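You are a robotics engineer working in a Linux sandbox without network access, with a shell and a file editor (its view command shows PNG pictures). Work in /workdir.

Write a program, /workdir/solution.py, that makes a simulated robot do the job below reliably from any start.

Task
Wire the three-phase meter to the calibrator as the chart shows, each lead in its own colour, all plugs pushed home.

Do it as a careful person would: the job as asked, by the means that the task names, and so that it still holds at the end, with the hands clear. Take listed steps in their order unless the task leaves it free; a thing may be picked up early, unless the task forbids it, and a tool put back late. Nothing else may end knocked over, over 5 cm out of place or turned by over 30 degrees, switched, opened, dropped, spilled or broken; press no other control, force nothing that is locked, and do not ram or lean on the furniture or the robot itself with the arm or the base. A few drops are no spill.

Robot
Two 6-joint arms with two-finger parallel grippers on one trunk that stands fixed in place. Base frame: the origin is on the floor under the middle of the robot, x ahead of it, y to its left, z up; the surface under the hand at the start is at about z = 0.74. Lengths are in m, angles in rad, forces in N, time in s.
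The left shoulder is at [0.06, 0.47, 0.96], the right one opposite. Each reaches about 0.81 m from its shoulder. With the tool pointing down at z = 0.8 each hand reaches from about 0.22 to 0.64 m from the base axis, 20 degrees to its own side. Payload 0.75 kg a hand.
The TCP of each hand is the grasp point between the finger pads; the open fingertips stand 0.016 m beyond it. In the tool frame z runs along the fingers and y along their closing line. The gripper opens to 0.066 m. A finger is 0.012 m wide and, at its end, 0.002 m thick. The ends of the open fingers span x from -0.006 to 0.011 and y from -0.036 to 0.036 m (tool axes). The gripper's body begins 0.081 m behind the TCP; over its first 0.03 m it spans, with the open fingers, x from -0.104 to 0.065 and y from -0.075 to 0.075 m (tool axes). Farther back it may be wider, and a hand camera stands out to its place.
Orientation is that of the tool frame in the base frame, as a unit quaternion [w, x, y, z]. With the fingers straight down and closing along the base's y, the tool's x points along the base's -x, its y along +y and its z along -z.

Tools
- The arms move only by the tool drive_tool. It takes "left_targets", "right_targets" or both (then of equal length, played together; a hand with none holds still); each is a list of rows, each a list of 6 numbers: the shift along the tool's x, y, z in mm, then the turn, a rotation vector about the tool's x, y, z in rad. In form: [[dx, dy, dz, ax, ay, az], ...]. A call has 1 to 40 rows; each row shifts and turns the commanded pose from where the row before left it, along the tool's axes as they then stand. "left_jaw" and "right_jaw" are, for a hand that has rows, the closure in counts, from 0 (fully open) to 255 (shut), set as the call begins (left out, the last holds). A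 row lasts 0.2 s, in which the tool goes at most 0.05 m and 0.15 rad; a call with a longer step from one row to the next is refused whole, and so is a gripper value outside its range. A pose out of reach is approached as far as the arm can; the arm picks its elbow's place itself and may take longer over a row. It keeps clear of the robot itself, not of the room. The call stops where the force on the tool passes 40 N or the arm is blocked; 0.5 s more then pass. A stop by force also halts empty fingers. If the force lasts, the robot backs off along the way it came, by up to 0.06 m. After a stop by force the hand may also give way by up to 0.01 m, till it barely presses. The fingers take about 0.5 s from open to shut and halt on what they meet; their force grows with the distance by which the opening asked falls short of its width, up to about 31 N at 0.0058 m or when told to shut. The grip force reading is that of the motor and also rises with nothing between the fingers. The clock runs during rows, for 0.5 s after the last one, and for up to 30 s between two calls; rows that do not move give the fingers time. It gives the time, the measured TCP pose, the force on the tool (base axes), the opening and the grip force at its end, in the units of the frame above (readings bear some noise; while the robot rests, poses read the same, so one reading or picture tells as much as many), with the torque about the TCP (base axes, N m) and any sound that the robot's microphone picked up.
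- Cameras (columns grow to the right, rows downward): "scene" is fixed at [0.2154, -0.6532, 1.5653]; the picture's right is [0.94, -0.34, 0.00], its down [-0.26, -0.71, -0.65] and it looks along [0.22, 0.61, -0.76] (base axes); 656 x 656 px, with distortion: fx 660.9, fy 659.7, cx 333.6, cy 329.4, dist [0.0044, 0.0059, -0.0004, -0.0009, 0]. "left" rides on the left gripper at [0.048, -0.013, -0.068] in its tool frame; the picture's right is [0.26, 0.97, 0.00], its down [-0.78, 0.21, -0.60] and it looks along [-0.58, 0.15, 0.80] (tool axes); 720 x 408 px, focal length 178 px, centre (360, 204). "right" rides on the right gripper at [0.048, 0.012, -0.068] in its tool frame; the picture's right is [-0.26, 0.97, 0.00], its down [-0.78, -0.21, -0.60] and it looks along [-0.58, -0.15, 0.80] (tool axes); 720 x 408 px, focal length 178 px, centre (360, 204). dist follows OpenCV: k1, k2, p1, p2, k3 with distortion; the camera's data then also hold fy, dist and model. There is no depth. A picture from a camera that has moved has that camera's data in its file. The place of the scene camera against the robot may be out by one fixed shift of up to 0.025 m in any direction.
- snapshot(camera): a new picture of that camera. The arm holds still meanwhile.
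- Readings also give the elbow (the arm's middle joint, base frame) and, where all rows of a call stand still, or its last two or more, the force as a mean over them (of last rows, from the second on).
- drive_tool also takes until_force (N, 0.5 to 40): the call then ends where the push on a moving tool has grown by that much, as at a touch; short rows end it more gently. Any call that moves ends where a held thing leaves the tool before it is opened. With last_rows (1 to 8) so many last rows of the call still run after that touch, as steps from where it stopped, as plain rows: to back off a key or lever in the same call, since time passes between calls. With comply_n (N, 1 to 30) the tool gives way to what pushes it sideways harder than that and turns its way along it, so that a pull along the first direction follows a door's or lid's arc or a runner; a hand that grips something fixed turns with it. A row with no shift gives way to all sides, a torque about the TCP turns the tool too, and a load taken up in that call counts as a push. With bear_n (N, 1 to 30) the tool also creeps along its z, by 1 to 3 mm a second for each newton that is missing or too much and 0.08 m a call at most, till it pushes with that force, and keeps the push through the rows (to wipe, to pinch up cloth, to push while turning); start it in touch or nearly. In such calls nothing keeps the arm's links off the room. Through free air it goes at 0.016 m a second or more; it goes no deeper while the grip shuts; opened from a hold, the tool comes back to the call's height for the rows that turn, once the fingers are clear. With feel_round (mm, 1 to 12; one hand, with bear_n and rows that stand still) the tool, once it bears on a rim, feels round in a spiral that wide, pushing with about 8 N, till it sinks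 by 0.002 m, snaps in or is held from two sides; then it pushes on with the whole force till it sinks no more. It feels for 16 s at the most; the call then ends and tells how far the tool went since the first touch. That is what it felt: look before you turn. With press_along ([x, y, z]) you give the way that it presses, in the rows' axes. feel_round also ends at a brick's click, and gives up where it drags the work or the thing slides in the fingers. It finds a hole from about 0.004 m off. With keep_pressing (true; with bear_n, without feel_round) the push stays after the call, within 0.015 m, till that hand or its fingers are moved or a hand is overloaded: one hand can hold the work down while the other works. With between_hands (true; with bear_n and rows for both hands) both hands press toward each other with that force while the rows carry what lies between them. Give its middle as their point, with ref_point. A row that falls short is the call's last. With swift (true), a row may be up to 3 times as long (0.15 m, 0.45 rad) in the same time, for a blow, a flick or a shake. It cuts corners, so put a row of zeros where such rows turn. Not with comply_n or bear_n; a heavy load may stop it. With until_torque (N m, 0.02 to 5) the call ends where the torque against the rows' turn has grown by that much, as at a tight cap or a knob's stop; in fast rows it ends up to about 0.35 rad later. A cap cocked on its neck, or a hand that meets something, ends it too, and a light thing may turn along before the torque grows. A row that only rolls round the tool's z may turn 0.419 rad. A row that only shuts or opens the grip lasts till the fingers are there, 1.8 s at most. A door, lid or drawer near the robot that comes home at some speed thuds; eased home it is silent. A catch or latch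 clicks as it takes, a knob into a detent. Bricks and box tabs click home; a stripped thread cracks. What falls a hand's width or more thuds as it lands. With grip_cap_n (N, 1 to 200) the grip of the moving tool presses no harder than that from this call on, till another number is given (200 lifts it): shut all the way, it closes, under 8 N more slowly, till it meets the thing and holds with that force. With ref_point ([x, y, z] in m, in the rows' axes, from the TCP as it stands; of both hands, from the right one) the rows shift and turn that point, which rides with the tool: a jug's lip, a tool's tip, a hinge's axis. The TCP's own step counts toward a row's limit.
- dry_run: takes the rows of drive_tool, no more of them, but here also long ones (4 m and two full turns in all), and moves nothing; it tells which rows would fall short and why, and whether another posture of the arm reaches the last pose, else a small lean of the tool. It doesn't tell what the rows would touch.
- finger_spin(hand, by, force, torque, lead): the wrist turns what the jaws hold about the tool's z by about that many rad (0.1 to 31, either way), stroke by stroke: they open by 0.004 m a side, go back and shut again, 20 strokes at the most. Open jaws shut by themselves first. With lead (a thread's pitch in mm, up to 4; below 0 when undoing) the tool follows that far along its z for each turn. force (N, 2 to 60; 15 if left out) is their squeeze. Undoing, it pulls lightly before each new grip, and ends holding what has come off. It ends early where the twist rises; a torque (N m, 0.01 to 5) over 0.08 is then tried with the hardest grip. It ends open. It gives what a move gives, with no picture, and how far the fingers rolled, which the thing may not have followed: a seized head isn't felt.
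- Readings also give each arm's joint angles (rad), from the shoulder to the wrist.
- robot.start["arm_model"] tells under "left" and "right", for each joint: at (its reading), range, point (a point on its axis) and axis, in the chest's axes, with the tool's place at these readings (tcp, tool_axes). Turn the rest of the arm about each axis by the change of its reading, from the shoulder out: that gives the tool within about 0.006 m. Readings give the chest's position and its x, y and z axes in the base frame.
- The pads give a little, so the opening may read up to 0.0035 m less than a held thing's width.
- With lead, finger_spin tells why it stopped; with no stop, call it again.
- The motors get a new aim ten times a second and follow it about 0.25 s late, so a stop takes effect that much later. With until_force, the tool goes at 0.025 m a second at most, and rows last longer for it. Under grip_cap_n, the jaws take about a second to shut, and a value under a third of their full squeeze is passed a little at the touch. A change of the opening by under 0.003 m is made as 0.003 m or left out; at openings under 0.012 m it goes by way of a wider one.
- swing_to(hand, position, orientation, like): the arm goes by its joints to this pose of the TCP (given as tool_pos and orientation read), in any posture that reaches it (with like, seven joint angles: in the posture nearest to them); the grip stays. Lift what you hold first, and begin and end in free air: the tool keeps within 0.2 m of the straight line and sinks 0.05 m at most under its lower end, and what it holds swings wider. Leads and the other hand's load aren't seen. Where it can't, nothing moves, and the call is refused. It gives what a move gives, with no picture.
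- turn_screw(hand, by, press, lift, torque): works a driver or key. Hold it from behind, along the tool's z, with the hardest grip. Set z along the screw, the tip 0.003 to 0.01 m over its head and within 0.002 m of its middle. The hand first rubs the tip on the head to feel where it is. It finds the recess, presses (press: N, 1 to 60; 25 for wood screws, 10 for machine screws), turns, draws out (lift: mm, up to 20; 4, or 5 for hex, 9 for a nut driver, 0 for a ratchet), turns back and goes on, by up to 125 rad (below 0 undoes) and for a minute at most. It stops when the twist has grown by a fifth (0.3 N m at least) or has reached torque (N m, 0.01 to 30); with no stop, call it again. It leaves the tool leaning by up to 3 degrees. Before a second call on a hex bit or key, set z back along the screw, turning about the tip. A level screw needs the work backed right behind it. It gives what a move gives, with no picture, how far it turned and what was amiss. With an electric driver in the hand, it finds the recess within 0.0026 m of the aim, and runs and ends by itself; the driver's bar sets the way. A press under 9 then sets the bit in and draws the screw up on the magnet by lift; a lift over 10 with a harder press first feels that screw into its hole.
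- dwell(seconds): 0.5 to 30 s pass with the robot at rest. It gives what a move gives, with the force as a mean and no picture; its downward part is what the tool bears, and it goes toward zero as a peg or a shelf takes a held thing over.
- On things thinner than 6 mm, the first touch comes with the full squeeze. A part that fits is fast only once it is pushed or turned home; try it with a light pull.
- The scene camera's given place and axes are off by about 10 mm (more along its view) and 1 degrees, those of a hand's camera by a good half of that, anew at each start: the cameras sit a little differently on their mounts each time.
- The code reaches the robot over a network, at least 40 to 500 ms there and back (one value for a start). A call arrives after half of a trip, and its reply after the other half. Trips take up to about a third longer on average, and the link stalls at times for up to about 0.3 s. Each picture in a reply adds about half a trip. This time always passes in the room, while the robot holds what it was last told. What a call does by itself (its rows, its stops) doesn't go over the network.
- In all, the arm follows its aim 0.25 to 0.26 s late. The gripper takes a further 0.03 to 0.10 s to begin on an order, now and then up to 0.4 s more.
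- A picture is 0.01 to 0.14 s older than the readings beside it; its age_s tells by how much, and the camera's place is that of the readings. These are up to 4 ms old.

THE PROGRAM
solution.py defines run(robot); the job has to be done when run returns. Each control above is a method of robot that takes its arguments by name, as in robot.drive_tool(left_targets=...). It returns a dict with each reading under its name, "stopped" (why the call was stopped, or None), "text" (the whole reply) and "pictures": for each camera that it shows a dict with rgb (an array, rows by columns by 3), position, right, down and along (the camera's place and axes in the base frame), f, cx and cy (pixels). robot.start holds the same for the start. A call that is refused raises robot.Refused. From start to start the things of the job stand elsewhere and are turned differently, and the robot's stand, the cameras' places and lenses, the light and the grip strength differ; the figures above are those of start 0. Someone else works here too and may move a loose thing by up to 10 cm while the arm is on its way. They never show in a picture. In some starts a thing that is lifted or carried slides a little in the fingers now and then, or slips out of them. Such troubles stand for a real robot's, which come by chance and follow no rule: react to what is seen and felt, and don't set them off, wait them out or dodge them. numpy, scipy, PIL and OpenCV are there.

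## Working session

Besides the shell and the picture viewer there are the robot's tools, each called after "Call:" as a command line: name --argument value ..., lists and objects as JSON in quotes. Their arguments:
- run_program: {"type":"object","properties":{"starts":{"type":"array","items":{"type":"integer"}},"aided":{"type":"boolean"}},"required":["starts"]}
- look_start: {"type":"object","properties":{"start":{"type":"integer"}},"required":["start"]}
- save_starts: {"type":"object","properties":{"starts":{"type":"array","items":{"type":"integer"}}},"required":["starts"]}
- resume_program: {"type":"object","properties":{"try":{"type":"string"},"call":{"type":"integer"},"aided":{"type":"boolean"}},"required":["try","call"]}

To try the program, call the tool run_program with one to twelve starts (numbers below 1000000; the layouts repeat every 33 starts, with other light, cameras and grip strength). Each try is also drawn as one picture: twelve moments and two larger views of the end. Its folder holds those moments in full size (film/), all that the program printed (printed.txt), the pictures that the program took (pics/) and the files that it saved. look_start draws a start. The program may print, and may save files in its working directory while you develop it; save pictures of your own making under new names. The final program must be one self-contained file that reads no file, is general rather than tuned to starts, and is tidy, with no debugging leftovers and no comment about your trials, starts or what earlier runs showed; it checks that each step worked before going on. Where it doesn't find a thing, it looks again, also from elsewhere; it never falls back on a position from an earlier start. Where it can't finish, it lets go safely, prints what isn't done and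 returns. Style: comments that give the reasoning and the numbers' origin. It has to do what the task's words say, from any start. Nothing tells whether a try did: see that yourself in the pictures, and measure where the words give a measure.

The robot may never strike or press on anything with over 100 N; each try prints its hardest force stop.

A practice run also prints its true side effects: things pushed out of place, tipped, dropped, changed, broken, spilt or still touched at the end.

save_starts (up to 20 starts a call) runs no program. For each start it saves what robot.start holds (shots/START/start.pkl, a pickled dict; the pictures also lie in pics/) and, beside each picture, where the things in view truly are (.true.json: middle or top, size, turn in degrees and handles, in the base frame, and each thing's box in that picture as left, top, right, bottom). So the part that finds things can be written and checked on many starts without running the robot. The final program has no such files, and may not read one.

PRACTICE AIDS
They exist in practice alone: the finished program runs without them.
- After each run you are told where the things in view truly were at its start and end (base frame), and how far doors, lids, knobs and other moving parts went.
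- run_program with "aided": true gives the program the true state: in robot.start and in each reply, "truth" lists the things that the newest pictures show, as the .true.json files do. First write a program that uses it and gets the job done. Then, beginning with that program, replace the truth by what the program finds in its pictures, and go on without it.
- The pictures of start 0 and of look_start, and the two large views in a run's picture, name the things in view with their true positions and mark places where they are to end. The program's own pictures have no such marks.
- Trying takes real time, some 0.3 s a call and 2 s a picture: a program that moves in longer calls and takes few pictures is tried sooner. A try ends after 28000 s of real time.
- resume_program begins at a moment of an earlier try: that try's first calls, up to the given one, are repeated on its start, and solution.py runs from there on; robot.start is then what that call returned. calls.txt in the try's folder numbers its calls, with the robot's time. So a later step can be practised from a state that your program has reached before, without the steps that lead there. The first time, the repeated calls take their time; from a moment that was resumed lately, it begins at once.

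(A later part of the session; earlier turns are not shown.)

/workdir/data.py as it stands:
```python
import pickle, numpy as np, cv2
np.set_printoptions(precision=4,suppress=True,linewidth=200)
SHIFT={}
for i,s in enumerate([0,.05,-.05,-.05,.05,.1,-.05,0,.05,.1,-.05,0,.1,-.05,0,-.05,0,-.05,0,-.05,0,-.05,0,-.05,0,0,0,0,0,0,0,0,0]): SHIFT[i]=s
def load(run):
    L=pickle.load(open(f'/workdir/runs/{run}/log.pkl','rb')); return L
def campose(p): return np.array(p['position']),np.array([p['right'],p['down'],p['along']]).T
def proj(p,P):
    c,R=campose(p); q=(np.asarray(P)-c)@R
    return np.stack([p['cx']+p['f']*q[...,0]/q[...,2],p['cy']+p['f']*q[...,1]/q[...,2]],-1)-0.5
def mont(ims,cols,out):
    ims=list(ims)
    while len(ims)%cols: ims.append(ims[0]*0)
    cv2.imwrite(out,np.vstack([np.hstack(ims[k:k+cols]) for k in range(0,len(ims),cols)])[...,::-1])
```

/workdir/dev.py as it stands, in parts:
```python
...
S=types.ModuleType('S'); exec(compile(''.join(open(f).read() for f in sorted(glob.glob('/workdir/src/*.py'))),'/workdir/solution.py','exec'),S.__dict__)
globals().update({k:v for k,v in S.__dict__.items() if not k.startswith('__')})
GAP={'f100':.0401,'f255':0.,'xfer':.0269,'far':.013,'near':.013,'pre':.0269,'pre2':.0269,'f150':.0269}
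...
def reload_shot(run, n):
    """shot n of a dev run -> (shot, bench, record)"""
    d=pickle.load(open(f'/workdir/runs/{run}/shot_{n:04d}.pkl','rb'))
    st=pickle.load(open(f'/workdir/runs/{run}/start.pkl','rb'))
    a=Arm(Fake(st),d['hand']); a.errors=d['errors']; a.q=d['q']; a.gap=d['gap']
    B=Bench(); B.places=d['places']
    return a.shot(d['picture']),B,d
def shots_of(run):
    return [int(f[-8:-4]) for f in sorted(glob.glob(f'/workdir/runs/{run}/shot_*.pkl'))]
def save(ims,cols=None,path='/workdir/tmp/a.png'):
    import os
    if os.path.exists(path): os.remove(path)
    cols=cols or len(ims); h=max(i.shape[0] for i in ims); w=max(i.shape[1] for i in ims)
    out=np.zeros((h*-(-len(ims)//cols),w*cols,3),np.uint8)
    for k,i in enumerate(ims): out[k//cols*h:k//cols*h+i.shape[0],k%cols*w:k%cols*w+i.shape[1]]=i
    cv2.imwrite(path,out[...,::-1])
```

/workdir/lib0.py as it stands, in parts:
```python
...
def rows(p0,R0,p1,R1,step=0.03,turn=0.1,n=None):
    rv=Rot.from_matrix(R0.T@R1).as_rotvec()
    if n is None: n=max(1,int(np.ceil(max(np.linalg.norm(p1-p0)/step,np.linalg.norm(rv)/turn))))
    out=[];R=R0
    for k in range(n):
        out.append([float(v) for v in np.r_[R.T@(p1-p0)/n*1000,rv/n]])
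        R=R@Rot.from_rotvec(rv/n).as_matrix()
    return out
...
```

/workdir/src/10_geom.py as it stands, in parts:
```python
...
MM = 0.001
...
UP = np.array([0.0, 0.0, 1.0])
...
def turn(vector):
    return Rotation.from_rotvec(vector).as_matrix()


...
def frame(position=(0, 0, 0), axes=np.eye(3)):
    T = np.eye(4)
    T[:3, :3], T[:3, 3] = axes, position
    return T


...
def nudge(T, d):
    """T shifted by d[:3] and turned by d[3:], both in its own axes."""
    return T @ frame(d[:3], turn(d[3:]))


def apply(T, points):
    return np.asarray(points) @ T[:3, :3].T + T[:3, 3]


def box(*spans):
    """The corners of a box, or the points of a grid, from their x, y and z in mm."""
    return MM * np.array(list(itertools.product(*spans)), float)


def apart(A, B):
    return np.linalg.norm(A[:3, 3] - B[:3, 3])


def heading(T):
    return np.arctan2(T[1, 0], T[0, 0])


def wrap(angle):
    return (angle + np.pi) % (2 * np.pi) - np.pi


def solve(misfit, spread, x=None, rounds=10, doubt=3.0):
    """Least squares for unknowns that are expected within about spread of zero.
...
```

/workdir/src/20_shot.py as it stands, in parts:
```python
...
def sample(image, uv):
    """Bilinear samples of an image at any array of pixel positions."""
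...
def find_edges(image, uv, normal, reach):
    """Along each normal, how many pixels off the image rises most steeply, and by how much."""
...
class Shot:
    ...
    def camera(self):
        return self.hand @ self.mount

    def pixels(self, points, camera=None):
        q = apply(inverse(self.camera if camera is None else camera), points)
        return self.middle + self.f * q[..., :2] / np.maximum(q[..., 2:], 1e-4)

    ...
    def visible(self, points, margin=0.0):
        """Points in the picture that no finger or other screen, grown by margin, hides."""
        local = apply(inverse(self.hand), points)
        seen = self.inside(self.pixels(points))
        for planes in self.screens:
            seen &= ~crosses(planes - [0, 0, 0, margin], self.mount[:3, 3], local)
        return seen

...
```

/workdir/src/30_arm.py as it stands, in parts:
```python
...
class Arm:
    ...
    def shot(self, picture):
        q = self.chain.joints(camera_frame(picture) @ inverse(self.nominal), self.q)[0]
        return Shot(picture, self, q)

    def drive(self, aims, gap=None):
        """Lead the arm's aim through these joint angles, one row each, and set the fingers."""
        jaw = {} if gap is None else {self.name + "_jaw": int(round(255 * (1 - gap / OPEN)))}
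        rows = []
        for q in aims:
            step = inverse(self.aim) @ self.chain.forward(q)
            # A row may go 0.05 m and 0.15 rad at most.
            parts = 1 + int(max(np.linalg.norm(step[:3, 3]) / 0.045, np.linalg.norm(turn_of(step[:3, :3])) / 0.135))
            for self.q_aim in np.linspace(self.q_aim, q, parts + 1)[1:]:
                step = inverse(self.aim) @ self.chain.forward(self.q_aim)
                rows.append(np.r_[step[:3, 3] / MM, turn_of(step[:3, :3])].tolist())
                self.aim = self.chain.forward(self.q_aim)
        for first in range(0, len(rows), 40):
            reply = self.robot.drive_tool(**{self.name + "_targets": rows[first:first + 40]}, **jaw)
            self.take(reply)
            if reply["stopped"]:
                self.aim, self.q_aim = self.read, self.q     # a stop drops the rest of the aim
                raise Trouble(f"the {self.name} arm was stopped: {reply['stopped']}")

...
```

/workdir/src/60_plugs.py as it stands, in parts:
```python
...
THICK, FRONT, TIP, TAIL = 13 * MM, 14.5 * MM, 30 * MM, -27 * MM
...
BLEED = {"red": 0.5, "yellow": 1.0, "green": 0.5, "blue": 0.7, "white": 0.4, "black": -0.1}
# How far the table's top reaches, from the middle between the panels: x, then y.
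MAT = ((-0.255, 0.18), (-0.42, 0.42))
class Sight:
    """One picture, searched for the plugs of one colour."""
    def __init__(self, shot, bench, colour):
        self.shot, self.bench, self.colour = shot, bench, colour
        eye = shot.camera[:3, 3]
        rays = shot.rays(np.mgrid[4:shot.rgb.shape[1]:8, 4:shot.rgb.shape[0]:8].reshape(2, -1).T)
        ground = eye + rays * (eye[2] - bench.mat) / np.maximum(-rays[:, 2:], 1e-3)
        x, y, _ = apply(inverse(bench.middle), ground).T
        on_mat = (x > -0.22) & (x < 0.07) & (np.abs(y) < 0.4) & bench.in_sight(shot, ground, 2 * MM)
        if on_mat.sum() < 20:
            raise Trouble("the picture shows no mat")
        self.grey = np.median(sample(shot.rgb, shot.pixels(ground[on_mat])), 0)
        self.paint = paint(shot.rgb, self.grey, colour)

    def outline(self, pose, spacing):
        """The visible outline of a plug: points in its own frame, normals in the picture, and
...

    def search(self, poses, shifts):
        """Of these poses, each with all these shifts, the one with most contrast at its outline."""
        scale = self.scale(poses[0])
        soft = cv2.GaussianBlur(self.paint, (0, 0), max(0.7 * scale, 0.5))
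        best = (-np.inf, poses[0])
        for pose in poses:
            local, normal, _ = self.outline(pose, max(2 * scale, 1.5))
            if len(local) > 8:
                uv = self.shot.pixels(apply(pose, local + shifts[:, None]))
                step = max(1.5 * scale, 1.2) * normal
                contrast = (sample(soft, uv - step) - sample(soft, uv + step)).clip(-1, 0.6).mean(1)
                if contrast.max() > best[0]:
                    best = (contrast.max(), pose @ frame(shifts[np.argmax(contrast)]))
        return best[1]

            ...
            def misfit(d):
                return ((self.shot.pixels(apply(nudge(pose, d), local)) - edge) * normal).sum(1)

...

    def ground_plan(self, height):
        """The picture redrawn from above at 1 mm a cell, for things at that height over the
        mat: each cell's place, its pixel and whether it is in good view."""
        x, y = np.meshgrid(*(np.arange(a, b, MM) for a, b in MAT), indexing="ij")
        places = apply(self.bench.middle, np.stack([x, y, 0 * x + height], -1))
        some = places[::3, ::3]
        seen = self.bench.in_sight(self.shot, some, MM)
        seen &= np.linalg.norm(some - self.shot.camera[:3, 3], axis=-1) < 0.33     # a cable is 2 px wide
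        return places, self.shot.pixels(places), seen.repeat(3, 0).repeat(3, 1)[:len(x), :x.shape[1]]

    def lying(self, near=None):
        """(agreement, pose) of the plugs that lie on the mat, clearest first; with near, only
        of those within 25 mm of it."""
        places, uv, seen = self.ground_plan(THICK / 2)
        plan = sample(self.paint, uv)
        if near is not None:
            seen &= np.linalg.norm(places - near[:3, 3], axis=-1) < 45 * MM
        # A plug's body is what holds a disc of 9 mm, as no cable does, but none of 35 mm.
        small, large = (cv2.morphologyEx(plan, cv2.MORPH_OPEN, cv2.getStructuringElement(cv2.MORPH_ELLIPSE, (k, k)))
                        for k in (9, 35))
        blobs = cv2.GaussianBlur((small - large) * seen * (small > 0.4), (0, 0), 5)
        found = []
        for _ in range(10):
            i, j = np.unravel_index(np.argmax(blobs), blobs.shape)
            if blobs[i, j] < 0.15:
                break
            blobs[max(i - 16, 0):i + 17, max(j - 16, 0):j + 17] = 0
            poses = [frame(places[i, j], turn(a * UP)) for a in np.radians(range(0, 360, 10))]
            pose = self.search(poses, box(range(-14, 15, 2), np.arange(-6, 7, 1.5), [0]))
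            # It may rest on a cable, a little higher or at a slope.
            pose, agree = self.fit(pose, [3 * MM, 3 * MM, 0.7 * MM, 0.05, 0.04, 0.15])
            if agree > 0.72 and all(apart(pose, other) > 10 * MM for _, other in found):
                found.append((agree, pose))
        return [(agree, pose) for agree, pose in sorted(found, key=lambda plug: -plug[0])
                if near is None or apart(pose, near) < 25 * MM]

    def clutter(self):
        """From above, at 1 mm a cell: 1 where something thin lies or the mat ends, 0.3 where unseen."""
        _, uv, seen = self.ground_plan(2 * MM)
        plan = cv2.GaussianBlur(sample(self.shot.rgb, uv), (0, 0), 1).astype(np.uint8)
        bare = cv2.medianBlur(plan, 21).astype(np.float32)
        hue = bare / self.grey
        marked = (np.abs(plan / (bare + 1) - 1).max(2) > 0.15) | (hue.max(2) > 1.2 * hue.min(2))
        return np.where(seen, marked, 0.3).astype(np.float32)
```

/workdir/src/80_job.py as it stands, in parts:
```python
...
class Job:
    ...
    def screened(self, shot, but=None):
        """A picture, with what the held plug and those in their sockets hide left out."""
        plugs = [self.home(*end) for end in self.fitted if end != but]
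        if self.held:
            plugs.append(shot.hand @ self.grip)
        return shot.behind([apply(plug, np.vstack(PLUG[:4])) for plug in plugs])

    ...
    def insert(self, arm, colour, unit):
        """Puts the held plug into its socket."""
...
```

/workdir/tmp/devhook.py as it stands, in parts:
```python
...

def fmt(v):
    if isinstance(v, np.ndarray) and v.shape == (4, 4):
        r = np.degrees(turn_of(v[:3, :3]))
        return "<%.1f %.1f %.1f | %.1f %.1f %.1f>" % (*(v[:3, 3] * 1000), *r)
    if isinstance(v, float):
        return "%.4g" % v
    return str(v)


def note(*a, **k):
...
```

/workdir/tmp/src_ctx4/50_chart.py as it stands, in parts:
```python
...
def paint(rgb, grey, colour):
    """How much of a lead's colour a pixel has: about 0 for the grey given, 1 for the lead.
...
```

View /workdir/runs/026_start1/film.png

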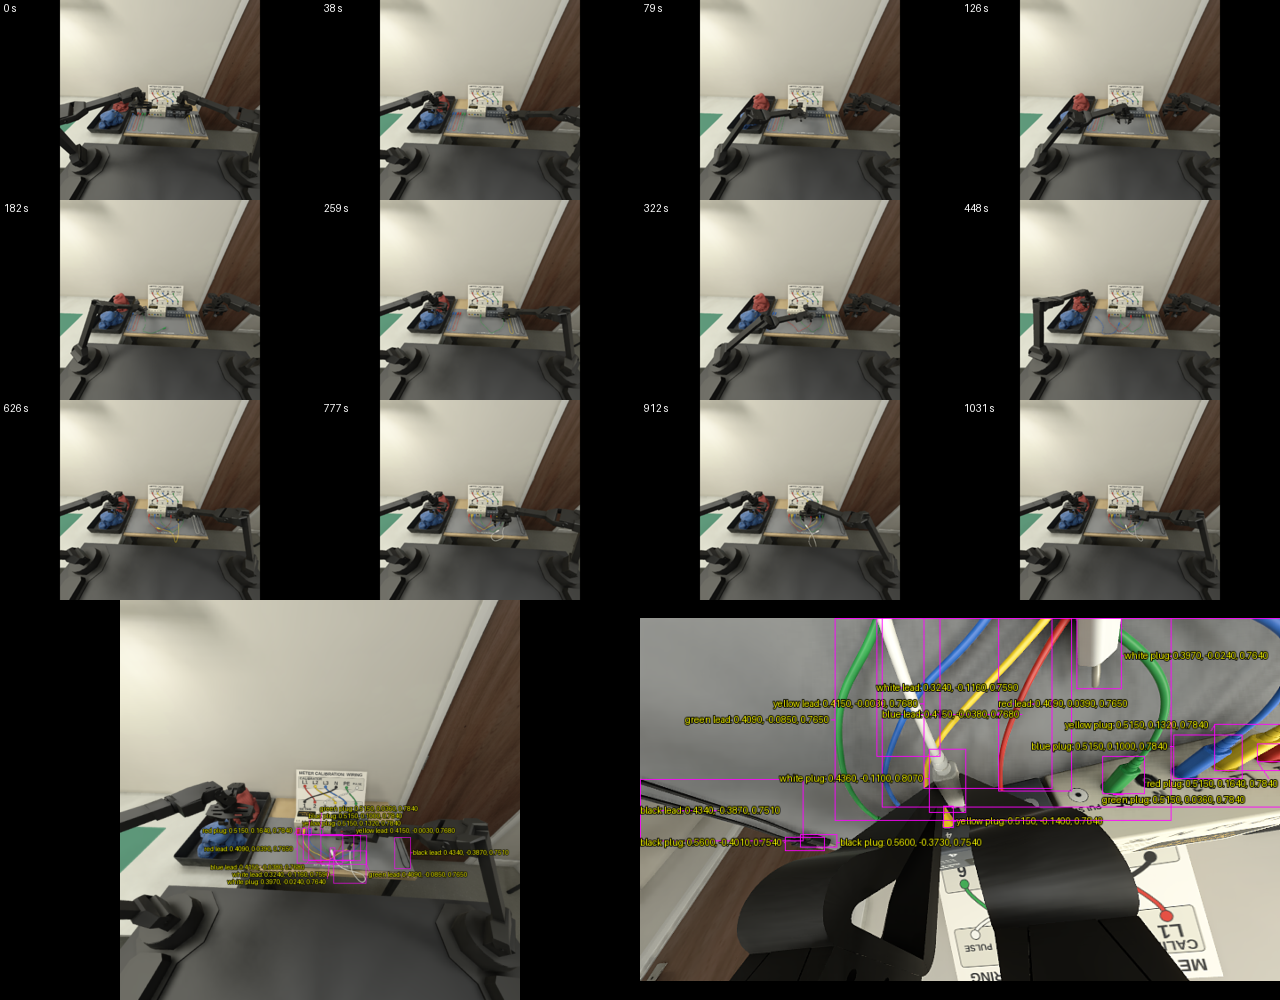

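```bash
cd /workdir; f(){ awk -v a=$2 -v b=$3 '$1>=a && $1<=b' runs/026_start$1/note.txt | grep -vE "glide|push|track|checkpoint|TEXT" | cut -c1-170; }; echo S0; f 0 140 236; echo S3; f 3 291 345; echo S5; f 5 363 432
```

```text
S0
142 247s see red 1 <560.3 228.7 752.4 | 1.3 0.5 0.3>
142 247s see red 0.9661 <560.3 256.7 752.5 | -3.1 0.6 0.2>
142 247s found red <560.3 256.7 752.5 | -3.1 0.6 0.2> <560.3 228.7 752.4 | 1.3 0.5 0.3>
142 247s step red 1 [(2, True, 0.13), (1, False, 0.39)] left
144 251s spot <409.2 -20.0 752.5 | 0.0 0.0 -30.0> 9.145 0.0008269
147 258s close red <559.9 228.7 752.2 | -1.2 1.5 0.5> <-0.4 -0.0 -0.3 | -2.5 1.0 0.2>
147 258s cost 1.82
151 264s down [-0.75 -0.28 -0.22] [-3.   1.9  1.7] tilt/roll [-22.  -0.]
152 265s shut 0.0119 <3.8 0.0 13.2 | -0.0 -156.0 -0.0>
155 272s   truth held [-0.71 -1.76  2.05] -120 92 believed [-120.24    0.42]
155 272s in hand red <3.2 0.1 -0.0 | 0.3 -0.0 -0.1> 0.8864 0.0119
157 276s laid red <409.1 -19.0 752.5 | 0.3 0.1 -30.1> [-2.6  4.7  4.5]
162 285s see red 0.9516 <555.0 253.3 752.4 | -1.2 0.1 33.1>
164 288s see red 0.9074 <413.6 -22.6 752.7 | 2.1 -0.5 -47.3>
164 288s found red <555.0 253.3 752.4 | -1.2 0.1 33.1> <413.6 -22.6 752.7 | 2.1 -0.5 -47.3>
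164 288s step red 0 [(0, False, 0.17), (2, False, 0.38)] left
167 294s close red <554.6 253.8 752.2 | 0.2 0.4 33.7> <-0.0 0.6 -0.2 | 1.5 -0.1 0.6>
167 294s cost 0
171 300s down [-0.24  0.24 -0.45] [-2.1  1.5  0.3] tilt/roll [-22.   0.]
172 301s shut 0.0119 <1.5 0.0 14.0 | -0.0 -157.6 -0.0>
175 308s   truth held [-1.85 -1.09  1.26] -90 91 believed [-89.77   0.09]
175 308s in hand red <0.7 -0.1 -0.0 | 0.2 0.0 -0.1> 0.8966 0.0119
181 316s enter <-8.8 0.3 -0.1 | 0.3 0.1 -0.1> [-6.31  2.64  0.43]
189 333s examine red 0 <1.4 0.5 0.2 | 0.9 -2.6 -0.6> 0.7867 empty 0.3928
189 333s judged red 0 True -0.001418
191 336s see red 0.8519 <413.5 -23.1 752.9 | 0.7 -0.1 -47.6>
191 336s found red <413.5 -23.1 752.9 | 0.7 -0.1 -47.6>
191 336s step red 1 [(0, False, 0.24)] right
195 345s TROUBLE the red plug isn't where it was seen
206 362s see red 0.9125 <414.2 -13.5 752.2 | -1.5 0.4 -40.6>
212 373s see red 0.8783 <414.9 -8.3 752.5 | 0.5 -5.1 -42.2>
222 390s TROUBLE a red plug isn't to be found
231 404s see red 0.913 <414.8 -25.5 752.8 | -1.8 -0.4 -48.9>
231 404s found red <414.8 -25.5 752.8 | -1.8 -0.4 -48.9>
231 404s step red 1 [(0, False, 0.24)] right
234 409s TROUBLE the red plug isn't where it was seen
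S3
292 560s see yellow 0.9818 <557.5 -364.5 755.1 | 1.8 0.1 -0.1>
292 560s see yellow 0.9259 <556.9 -392.6 755.0 | -1.5 0.3 -0.6>
292 560s found yellow <557.5 -364.5 755.1 | 1.8 0.1 -0.1> <556.9 -392.6 755.0 | -1.5 0.3 -0.6>
292 560s step yellow 0 [(2, False, 0.43), (2, True, 0.13)] right
295 566s close yellow <555.4 -364.2 755.7 | 0.5 2.2 0.0> <-2.0 0.3 0.5 | -1.3 2.1 0.1>
295 566s cost 37.38
299 573s down [0.41 1.64 0.61] [-2.3 -0.7  0.8] tilt/roll [-21.87   6.  ]
300 575s shut 0.012 <0.6 0.0 13.7 | -0.0 -155.7 -0.0>
303 584s   truth held [ 0.6   3.04 -2.03] -90 93 believed [-90.34   1.04]
303 584s in hand yellow <0.9 0.5 -0.0 | -0.1 0.0 0.1> 0.5781 0.012
303 584s in hand 2 yellow <4.6 -0.1 -3.2 | 0.1 -0.8 0.6> 0.8545
309 593s enter <-9.3 0.4 -2.5 | 18.0 0.0 0.0> [-5.71 -1.83 -1.61]
319 622s examine yellow 0 <0.1 0.6 0.2 | 19.3 -2.2 0.7> 0.7465 empty 0.3722
319 622s judged yellow 0 True -0.0001279
322 630s see yellow 0.9091 <475.7 -286.3 754.7 | 2.5 -4.7 -63.1>
326 636s see yellow 0.7619 <475.2 -286.3 755.2 | 0.4 -1.3 -63.7>
330 642s see yellow 0.7255 <477.1 -285.4 754.9 | 1.2 -0.9 -62.0>
343 666s TROUBLE a yellow plug isn't to be found
S5
365 693s see white 1 <558.9 -266.4 756.3 | 1.2 0.5 0.5>
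365 693s see white 0.9508 <559.0 -294.2 756.3 | 1.6 0.6 0.4>
365 693s found white <558.9 -266.4 756.3 | 1.2 0.5 0.5> <559.0 -294.2 756.3 | 1.6 0.6 0.4>
365 693s step white 0 [(2, False, 0.35), (2, True, 0.21)] right
368 699s close white <558.0 -266.5 757.1 | -0.3 0.6 0.2> <-0.9 -0.1 0.7 | -1.5 0.1 -0.4>
368 699s cost 13.55
372 707s down [0.34 0.   0.47] [-2.6 -1.2  1.2] tilt/roll [-22.   0.]
373 709s shut 0.0118 <0.6 0.0 12.9 | -0.0 -157.4 -0.0>
376 717s in hand white <-0.2 0.2 -0.0 | -0.0 0.0 0.0> 0 0.0118
376 717s in hand 2 white <1.5 0.1 -1.4 | 0.0 -1.9 0.1> 0
376 717s TROUBLE the white plug isn't seen between the fingers
379 722s spot <427.3 30.0 756.3 | 0.0 0.0 30.0> 14.44 0
381 726s in hand white <-0.4 0.2 -0.0 | -0.1 0.0 -0.1> 0 0.0118
381 726s in hand 2 white <17.8 0.2 -3.1 | -0.5 25.0 -0.3> 0
381 726s TROUBLE 2 the white plug isn't seen between the fingers
387 738s see white 1 <501.2 -240.0 755.9 | 1.5 -1.7 -54.4>
389 742s see white 0.8333 <427.4 29.1 756.9 | 5.0 -0.1 19.5>
389 742s found white <427.4 29.1 756.9 | 5.0 -0.1 19.5> <501.2 -240.0 755.9 | 1.5 -1.7 -54.4>
389 742s step white 1 [(0, False, 0.3), (0, False, 0.13)] right
392 749s TROUBLE the white plug isn't where it was seen
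397 758s see white 0.8824 <430.0 30.3 756.9 | 5.2 -1.0 19.7>
399 762s see white 0.9492 <502.0 -240.5 756.2 | 2.1 -0.1 -53.7>
399 762s found white <430.0 30.3 756.9 | 5.2 -1.0 19.7> <502.0 -240.5 756.2 | 2.1 -0.1 -53.7>
399 762s step white 1 [(0, False, 0.3), (0, False, 0.13)] right
402 769s TROUBLE the white plug isn't where it was seen
409 782s see white 0.9333 <501.7 -240.5 756.2 | 1.7 -0.2 -53.9>
413 791s see white 0.956 <501.3 -239.6 755.5 | 1.4 -2.1 -54.4>
416 797s see white 0.9455 <427.5 20.4 756.4 | 1.5 -0.1 15.5>
419 805s see white 0.8103 <427.7 34.7 757.2 | -4.7 -3.9 20.0>
421 808s see white 0.9091 <501.8 -240.3 756.1 | 2.0 0.7 -53.1>
423 811s see white 0.9348 <502.4 -240.2 756.1 | -0.1 1.1 -53.0>
426 816s see white 0.75 <428.2 13.5 757.5 | -1.5 0.5 9.5>
430 822s TROUBLE a white plug isn't to be found
```

```bash
cd /workdir; cat > tmp/v.py <<'EOF'
import sys
from dev import *
# usage: v.py run:n run:n ...   -> upright pictures
ims=[]
for a in sys.argv[1:]:
    run,n=a.split(':'); ns=shots_of(run); n=min(ns,key=lambda k:abs(k-int(n)))
    s,B,d=reload_shot(run,n); im=s.rgb[::-1,::-1].astype(np.uint8).copy()
    cv2.putText(im,f"{run[-7:]}:{n}",(5,15),0,0.5,(255,0,255),1); ims.append(im)
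save(ims,2)
EOF
PYTHONPATH=. python tmp/v.py 026_start0:191 026_start0:195 026_start3:321 026_start3:323 026_start5:383 026_start5:392
```

```text
Traceback (most recent call last):
  File "/workdir/tmp/v.py", line 2, in <module>
    from dev import *
  File "/workdir/dev.py", line 2, in <module>
    from data import *
  File "/workdir/data.py", line 1, in <module>
    import pickle, numpy as np, cv2
ModuleNotFoundError: No module named 'cv2'
```

View /workdir/tmp/a.png

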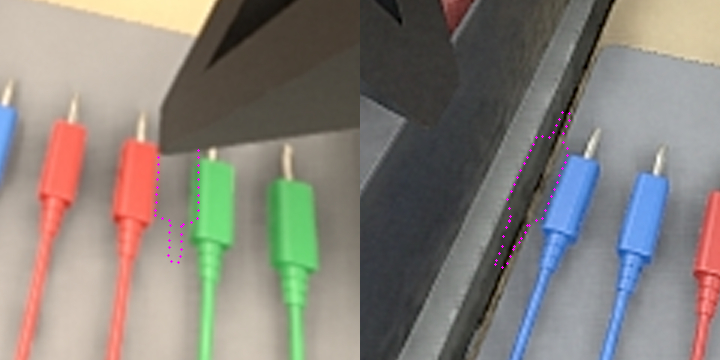

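```bash
cd /workdir; mv tmp/v.py v.py; python v.py 026_start0:191 026_start0:195 026_start3:322 026_start3:326 026_start5:389 026_start5:392
```

```text
(no output)
```

View /workdir/tmp/a.png

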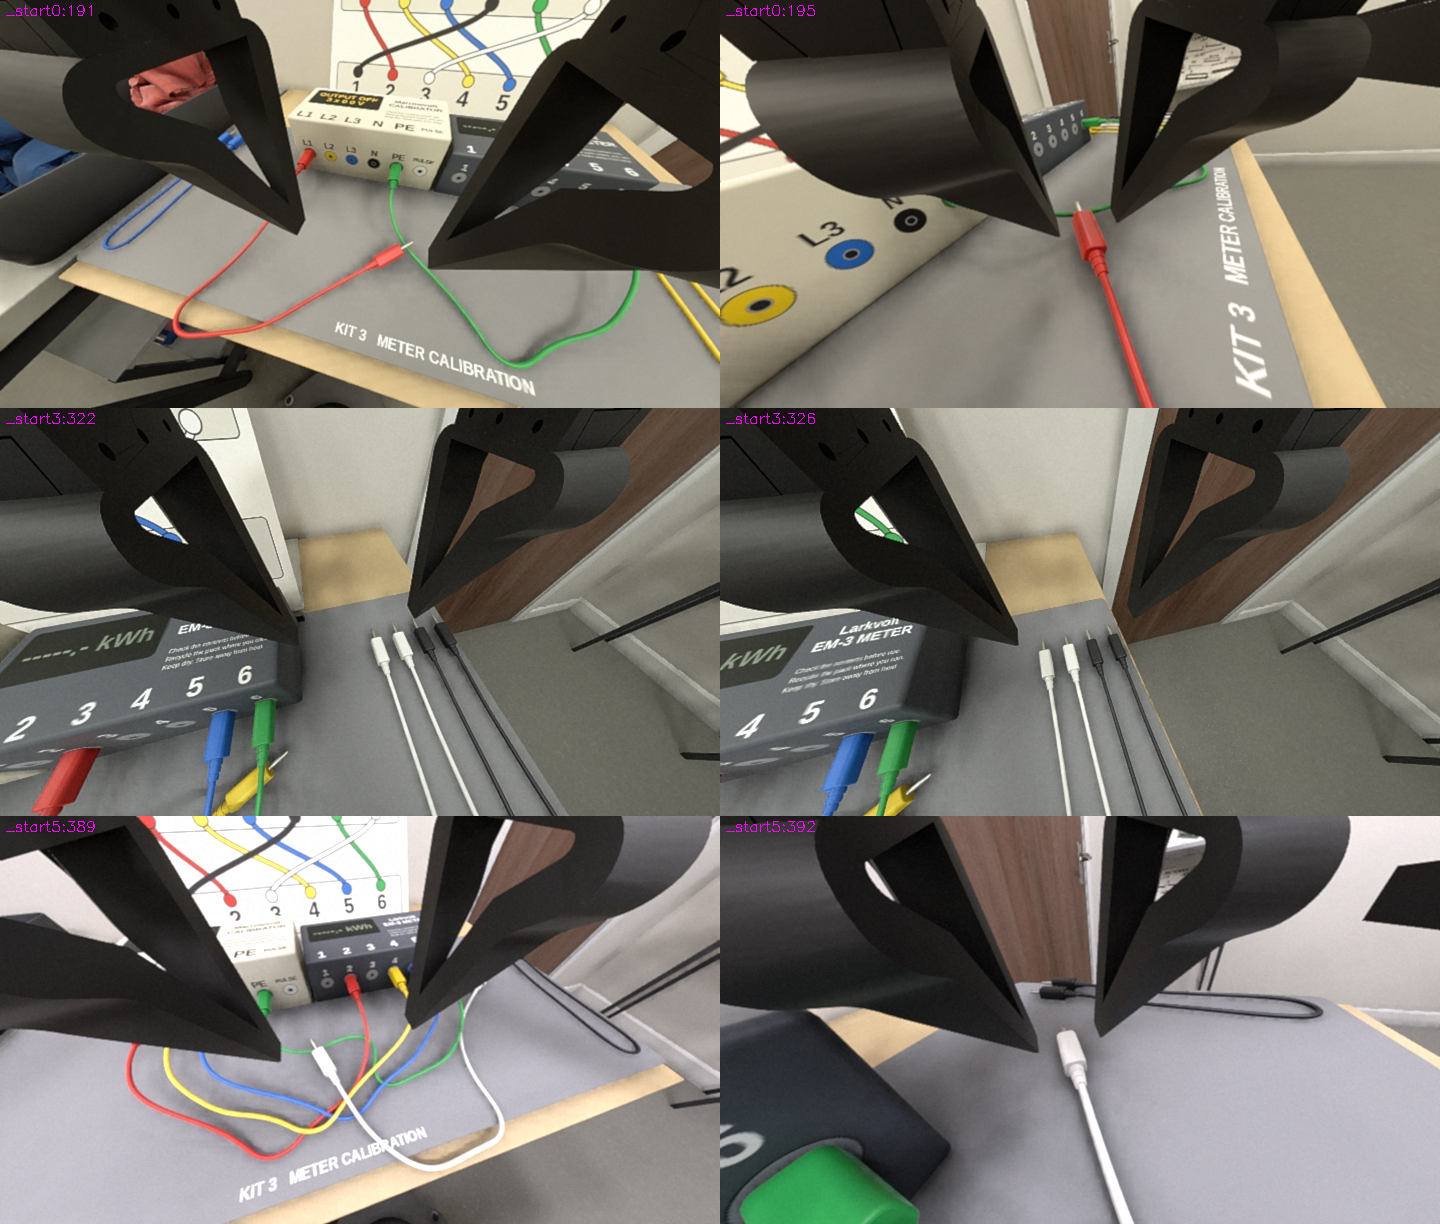

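```bash
cd /workdir; cat > tmp/t1.py <<'EOF'
import sys; sys.path.insert(0,'/workdir')
from dev import *
import re
for st in (0,1,3,5):
    run=f'026_start{st}'; L=open(f'runs/{run}/note.txt').read().split('\n')
    ns=shots_of(run)
    for l in L:
        if ' laid ' in l:
            n=int(l.split()[0]); col=l.split()[3]; p=np.array(re.findall(r'-?[\d.]+',l.split('<')[1])[:6],float)
            out=[]
            for k in ns:
                if n<k<n+50:
                    d=pickle.load(open(f'runs/{run}/shot_{k:04d}.pkl','rb'))
                    for t in d['truth'] or []:
                        if t['name']==col+' plug' and np.hypot(t['centre'][0]-p[0]/1000,t['centre'][1]-p[1]/1000)<0.04 and t['centre'][2]<.78:
                            e=(tuple(t['centre']),t['yaw']+90,t['tilt'])
                            if e not in out: out.append(e)
            print(st,col,p[[0,1,5]],out[:3])
ims=[]
for st in (0,1,3,5):
    for f in sorted(glob.glob(f'runs/026_start{st}/clutter_*.npy'),key=lambda f:int(f[:-4].split('_')[-1]))[:5]:
        c=np.load(f).astype(np.float32)[:300,170:670][::-1,::-1]; im=np.repeat((255*(1-c))[...,None],3,2).astype(np.uint8).copy()
        im=cv2.resize(im,None,fx=.7,fy=.7,interpolation=cv2.INTER_AREA); cv2.putText(im,f[9:-4],(5,15),0,0.4,(255,0,0),1); ims.append(im)
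save(ims,4)
EOF
python tmp/t1.py
```

```text
0 green [378.3 -20.1 -30.4] [((0.383, -0.027, 0.754), -59.0, 90), ((0.391, -0.031, 0.754), 14.0, 90), ((0.392, -0.031, 0.754), 16.0, 90)]
0 red [409.1 -19.  -30.1] [((0.408, -0.025, 0.763), -46.0, 98), ((0.408, -0.025, 0.763), -46.0, 99)]
1 green [372.   -2.7 -30.2] [((0.382, -0.01, 0.754), -59.0, 90), ((0.385, -0.011, 0.754), -22.0, 90), ((0.387, -0.011, 0.754), -15.0, 90)]
1 blue [413.5  50.1  15.2] [((0.43, 0.049, 0.755), -12.0, 88), ((0.432, 0.05, 0.755), -23.0, 87), ((0.432, 0.047, 0.755), -6.0, 88)]
1 yellow [384.   50.3  44.7] [((0.39, 0.051, 0.755), 63.0, 88), ((0.375, 0.055, 0.757), 254.0, 90), ((0.393, 0.048, 0.755), 63.0, 87)]
3 green [357.7 -21.  -30.1] [((0.363, -0.028, 0.754), -54.0, 90), ((0.379, -0.029, 0.754), 44.0, 90), ((0.383, -0.031, 0.754), 61.0, 90)]
3 red [357.5 -18.8 -29.9] [((0.363, -0.024, 0.754), -61.0, 90), ((0.368, -0.019, 0.754), -32.0, 90), ((0.368, -0.02, 0.755), -33.0, 90)]
3 blue [430.1 -29.6 -29.8] [((0.431, -0.03, 0.756), -47.0, 87), ((0.412, -0.036, 0.756), 108.0, 88), ((0.429, -0.033, 0.756), -58.0, 84)]
5 green [406.2  30.4   0.2] [((0.419, 0.023, 0.754), -33.0, 90), ((0.422, 0.023, 0.754), -47.0, 90), ((0.421, 0.022, 0.754), -29.0, 90)]
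5 blue [399.4  70.7  30.4] [((0.405, 0.07, 0.756), 5.0, 89), ((0.407, 0.073, 0.755), -7.0, 89), ((0.407, 0.072, 0.755), -5.0, 89)]
5 yellow [419.2  31.3  29.8] [((0.422, 0.037, 0.756), 46.0, 87), ((0.413, 0.043, 0.755), 148.0, 86), ((0.421, 0.036, 0.756), 45.0, 85)]
```

View /workdir/tmp/a.png

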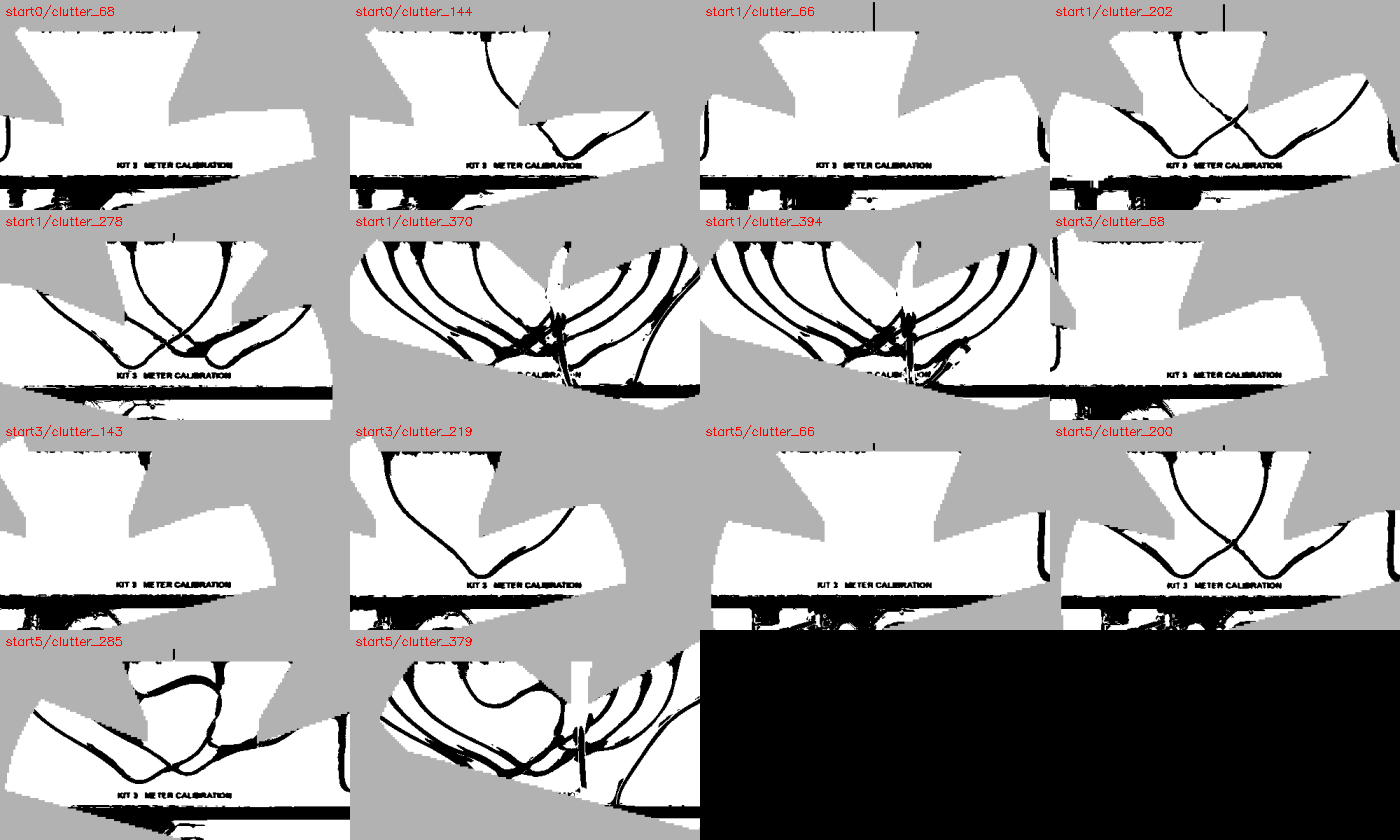

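```bash
cd /workdir; python - <<'EOF'
s=open('src/60_plugs.py').read()
a=s.index('    def search(self'); b=s.index('    def ground_plan(self')
s=s[:a]+'''    def contrast(self, pose, shifts):
        """For each shift of a pose, how much the colour falls off across the plug's outline."""
        scale = self.scale(pose)
        blur = max(round(3 * 0.7 * scale) / 3, 0.5)
        if blur not in self.blurred:
            self.blurred[blur] = cv2.GaussianBlur(self.paint, (0, 0), blur)
        local, normal, _ = self.outline(pose, max(2 * scale, 1.5))
        if len(local) < 9:
            return np.zeros(len(shifts))
        uv = self.shot.pixels(apply(pose, local + shifts[:, None]))
        inside, outside = (sample(self.blurred[blur], uv + way * max(1.5 * scale, 1.2) * normal) for way in (-1, 1))
        return (inside - outside).clip(-1, 0.6).mean(1)

    def edges(self, pose, reach):
        """Finds edges within reach (mm) of a plug's outline. Returns a function of the pose that
        gives each one's misfit in units of its noise, and which of them are clear; None if too
        little of the plug is in view."""
        local, normal, share = self.outline(pose, 2)
        if share < 0.3 or len(local) < 12:
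            return None
        scale, uv = self.scale(pose), self.shot.pixels(apply(pose, local))
        offset, rise = find_edges(-self.paint, uv, normal, max(round(2 * reach * scale) / 2, 1.5))
        edge = uv + (offset[:, None] - BLEED[self.colour]) * normal
        noise = max(0.5 * reach * scale, 0.6)
        return lambda pose: ((self.shot.pixels(apply(pose, local)) - edge) * normal).sum(1) / noise, rise > 0.15

    def filled(self, pose):
        """Whether a plug at this pose would be of the right colour all along."""
        core = apply(pose, box(range(-24, 13, 2), (-1.5, 0, 1.5), [0]))
        core = core[self.shot.visible(core, 0.5 * MM)]
        return len(core) > 8 and np.percentile(sample(self.paint, self.shot.pixels(core)), 25) > 0.35

'''+s[b:]
s=s.replace('''        self.paint = paint(shot.rgb, self.grey, colour)
''','''        self.paint, self.blurred = paint(shot.rgb, self.grey, colour), {}
''')
a=s.index('    def lying(self'); b=s.index('    def clutter(self')
s=s[:a]+'''    def lying(self):
        """(agreement, pose) of what may be plugs that lie on the mat, clearest first."""
        places, uv, seen = self.ground_plan(THICK / 2)
        plan = sample(self.paint, uv)
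        # A plug's body is what holds a disc of 9 mm, as no cable does, but none of 35 mm.
        small, large = (cv2.morphologyEx(plan, cv2.MORPH_OPEN, cv2.getStructuringElement(cv2.MORPH_ELLIPSE, (k, k)))
                        for k in (9, 35))
        blobs = cv2.GaussianBlur((small - large) * seen * (small > 0.35), (0, 0), 5)
        found = []
        for _ in range(10):
            i, j = np.unravel_index(np.argmax(blobs), blobs.shape)
            if blobs[i, j] < 0.15:
                break
            blobs[max(i - 16, 0):i + 17, max(j - 16, 0):j + 17] = 0
            poses = [frame(places[i, j], turn(a * UP)) for a in np.radians(range(0, 360, 10))]
            agree, pose = fit([self], search([self], poses, box(range(-14, 15, 2), np.arange(-6, 7, 1.5), [0])), FLAT)
            if agree > 0.4 and self.filled(pose) and all(apart(pose, other) > 10 * MM for _, other in found):
                found.append((agree, pose))
        return sorted(found, key=first, reverse=True)

'''+s[b:]
s=s.replace('''        return np.where(seen, marked, 0.3).astype(np.float32)
''','''        return np.where(seen, marked, np.nan).astype(np.float32)


def search(sights, poses, shifts):
    """Of these poses, each with all these shifts, the one with most contrast at its outline."""
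    scores = np.array([sum(sight.contrast(pose, shifts) for sight in sights) for pose in poses])
    i, j = np.unravel_index(np.argmax(scores), scores.shape)
    return poses[i] @ frame(shifts[j])


def fit(sights, pose, spread):
    """The share of a plug's outline that agrees with the pictures, and its pose refined on their
    edges. spread is how far each of its shifts and turns may plausibly go."""
    d = np.zeros(6)
    for reach in (2.0, 1.2, 0.8):
        views = [view for view in (sight.edges(nudge(pose, d), reach) for sight in sights) if view]
        if not views:
            return 0.0, pose
        d = solve(lambda d: np.concatenate([misfit(nudge(pose, d))[clear] for misfit, clear in views]),
                  spread, d, doubt=1.0)
    pose = nudge(pose, d)
    return np.mean([np.mean(clear & (np.abs(misfit(pose)) < 1.45)) for misfit, clear in views]), pose


def locate(sights, pose):
    """(agreement, pose) of a plug in several pictures, given a pose that suits the first.

    Mostly it lies flat. On other leads it rests higher, at a slope or rolled, which the first
    picture hardly shows: such poses are tried along its line of sight."""
    eye, mat = sights[0].shot.camera[:3, 3], sights[0].bench.mat

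    def at(height):
        return eye + (pose[:3, 3] - eye) * (eye[2] - mat - THICK / 2 - height) / (eye[2] - pose[2, 3])

    level = frame(at(0), turn(heading(pose) * UP))
    flat = fit(sights, search(sights, [level], box(range(-3, 4), range(-2, 3), [0])), FLAT)
    across = np.cross(level[:3, 0], eye - level[:3, 3])
    across /= np.linalg.norm(across)
    poses = [frame(at(height * MM), turn(slope * across) @ level[:3, :3] @ turn([roll, 0, 0]))
             for height in range(0, 50, 3) for slope in np.radians(range(-30, 31, 10)) for roll in (0, np.pi / 4)]
    raised = fit(sights, search(sights, poses, box((-3, -1.5, 0, 1.5, 3), (-1, 0, 1), [0])), [3 * MM] * 3 + [0.3, 0.15, 0.15])
    note("locate", flat[0], flat[1], raised[0], raised[1])
    return raised if raised[0] > flat[0] + 0.08 else flat
''')
s=s.replace('"""From above, at 1 mm a cell: 1 where something thin lies or the mat ends, 0.3 where unseen."""','"""From above, at 1 mm a cell: 1 where something thin lies or the mat ends, nan where unseen."""')
s=s.replace('''# How far the table's top reaches''','''# How far off a plug that lies flat may be from where it was found: shifts, then turns.
FLAT = [3 * MM, 3 * MM, 0.7 * MM, 0.05, 0.04, 0.15]
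# How far the table's top reaches''')
open('src/60_plugs.py','w').write(s)
s=open('src/10_geom.py').read()
s=s.replace('''def wrap(angle):
    return (angle + np.pi) % (2 * np.pi) - np.pi
''','''def first(entry):
    return entry[0]
''')
open('src/10_geom.py','w').write(s)
s=open('src/30_arm.py').read()
s=s.replace('''        for first in range(0, len(rows), 40):
            reply = self.robot.drive_tool(**{self.name + "_targets": rows[first:first + 40]}, **jaw)''','''        for k in range(0, len(rows), 40):
            reply = self.robot.drive_tool(**{self.name + "_targets": rows[k:k + 40]}, **jaw)''')
open('src/30_arm.py','w').write(s)
s=open('dev.py').read()
s=s.replace("globals().update(","S.note=lambda *a,**k: NOTES.append(a)\nNOTES=[]\nglobals().update(",1)
s+='''
def fmt(v):
    if isinstance(v,np.ndarray) and v.shape==(4,4):
        return "<%.1f %.1f %.1f yaw %.0f up %.0f>"%(*(v[:3,3]*1000),np.degrees(heading(v)),np.degrees(np.arcsin(v[2,0])))
    return "%.2f"%v if isinstance(v,float) else str(v)
def job_of(run,n):
    s,B,d=reload_shot(run,n); J=Job.__new__(Job); J.bench=B; J.fitted=d['fitted']; J.held=d['held']; J.grip=d['grip']; J.wiring=d['wiring']; J.mistaken=[]
    return s,J,d
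'''
open('dev.py','w').write(s)
EOF
grep -n "wrap(" src/*.py; cat > tmp/t2.py <<'EOF'
import sys; sys.path.insert(0,'/workdir')
from dev import *
for run,col,ns in [('026_start0','red',(191,195)),('026_start0','red',(191,206)),('026_start0','red',(191,212)),('026_start0','red',(231,212,234)),('026_start3','yellow',(322,326)),('026_start3','yellow',(322,330)),('026_start5','white',(389,392)),('026_start5','white',(389,416)),('026_start5','white',(389,419)),('026_start5','white',(365,368)),('026_start3','yellow',(292,295)),('026_start0','red',(142,147))]:
    S_=[]
    for n in ns:
        s,J,d=job_of(run,n); S_.append(Sight(J.screened(s),J.bench,col))
        if n==ns[0]: tr=[(t['centre'],t['tilt']) for t in d['truth'] if t['name']==col+' plug']
    t=time.time(); c=S_[0].lying(); t1=time.time()-t
    t=time.time(); r=locate(S_,c[0][1]); t2=time.time()-t
    print(run[-6:],col,ns,'base %.0f'%(apart(S_[0].shot.camera,S_[1].shot.camera)*1000),[fmt(a) for a,_ in c],*map(fmt,NOTES[-1][1:]),'mat %.1f'%(J.bench.mat*1000),min(tr,key=lambda t:np.linalg.norm(t[0]-r[1][:3,3])),'%.1f %.1f'%(t1,t2))
EOF
OMP_NUM_THREADS=1 python tmp/t2.py
```

```text
start0 red (191, 195) base 128 ['0.85'] 0.76 <412.2 -23.0 755.7 yaw -47 up -1> 0.97 <410.5 -22.3 760.0 yaw -49 up 7> mat 746.0 ([0.408, -0.025, 0.763], 99) 0.5 0.9
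start0 red (191, 206) base 156 ['0.85'] 0.52 <413.6 -23.5 753.7 yaw -47 up -6> 0.95 <409.4 -22.1 763.0 yaw -50 up 10> mat 746.0 ([0.408, -0.025, 0.763], 99) 0.5 0.8
start0 red (191, 212) base 264 ['0.85'] 0.52 <414.0 -23.7 752.8 yaw -47 up -9> 0.95 <409.8 -22.4 762.6 yaw -50 up 10> mat 746.0 ([0.408, -0.025, 0.763], 99) 0.3 0.9
start0 red (231, 212, 234) base 311 ['0.92'] 0.46 <414.3 -24.8 753.2 yaw -48 up -7> 0.92 <410.1 -21.4 761.8 yaw -49 up 9> mat 746.0 ([0.408, -0.025, 0.763], 99) 0.5 1.4
start3 yellow (322, 326) base 61 ['0.79'] 0.82 <475.5 -285.9 754.7 yaw -64 up 3> 0.81 <475.6 -285.6 754.0 yaw -64 up 6> mat 748.7 ([0.477, -0.286, 0.754], 90) 0.5 0.9
start3 yellow (322, 330) base 171 ['0.79'] 0.75 <475.8 -286.9 756.1 yaw -62 up -0> 0.79 <475.7 -287.1 756.6 yaw -63 up 1> mat 748.7 ([0.477, -0.286, 0.754], 90) 0.4 0.9Traceback (most recent call last):
  File "/workdir/tmp/t2.py", line 10, in <module>
    print(run[-6:],col,ns,'base %.0f'%(apart(S_[0].shot.camera,S_[1].shot.camera)*1000),[fmt(a) for a,_ in c],*map(fmt,NOTES[-1][1:]),'mat %.1f'%(J.bench.mat*1000),min(tr,key=lambda t:np.linalg.norm(t[0]-r[1][:3,3])),'%.1f %.1f'%(t1,t2))
                                                                                                                                                                    ~~~^^^^^^^^^^^^^^^^^^^^^^^^^^^^^^^^^^^^^^^^^^^^^^^^^
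ValueError: min() iterable argument is empty
```

```bash
cd /workdir; sed -i 's/min(tr,key/min(tr or [((0,0,0),0)],key/; s/^for run,col,ns in \[.*(.026_start3.,.yellow.,(322,330)),/for run,col,ns in [/' tmp/t2.py; OMP_NUM_THREADS=1 python tmp/t2.py
```

```text
start5 white (389, 392) base 245 ['0.85'] 0.83 <427.2 29.0 756.9 yaw 19 up 1> 0.98 <419.4 27.8 775.7 yaw 19 up -5> mat 749.8 ((0, 0, 0), 0) 0.6 23.4
start5 white (389, 416) base 119 ['0.85'] 0.43 <426.5 28.8 757.1 yaw 19 up 1> 0.95 <422.5 28.3 769.2 yaw 20 up 7> mat 749.8 ((0, 0, 0), 0) 0.6 0.8
start5 white (389, 419) base 86 ['0.85'] 0.39 <429.7 30.0 757.4 yaw 19 up -0> 0.99 <422.6 28.3 769.0 yaw 20 up 6> mat 749.8 ((0, 0, 0), 0) 0.5 0.8
start5 white (365, 368) base 114 ['1.00', '0.95'] 0.99 <558.6 -266.5 756.7 yaw 0 up -0> 0.99 <558.6 -266.5 756.7 yaw 0 up -0> mat 749.8 ((0, 0, 0), 0) 0.8 0.7
start3 yellow (292, 295) base 110 ['0.98', '0.94'] 0.95 <556.4 -364.3 755.3 yaw -0 up -2> 0.95 <557.8 -364.7 753.1 yaw -1 up 1> mat 748.7 ([0.56, -0.361, 0.754], 90) 0.6 0.6
start0 red (142, 147) base 110 ['1.00', '0.97'] 0.99 <560.3 228.7 751.9 yaw 0 up -1> 0.98 <560.4 228.7 751.8 yaw 0 up -1> mat 746.0 ([0.56, 0.227, 0.754], 90) 0.5 0.6
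```

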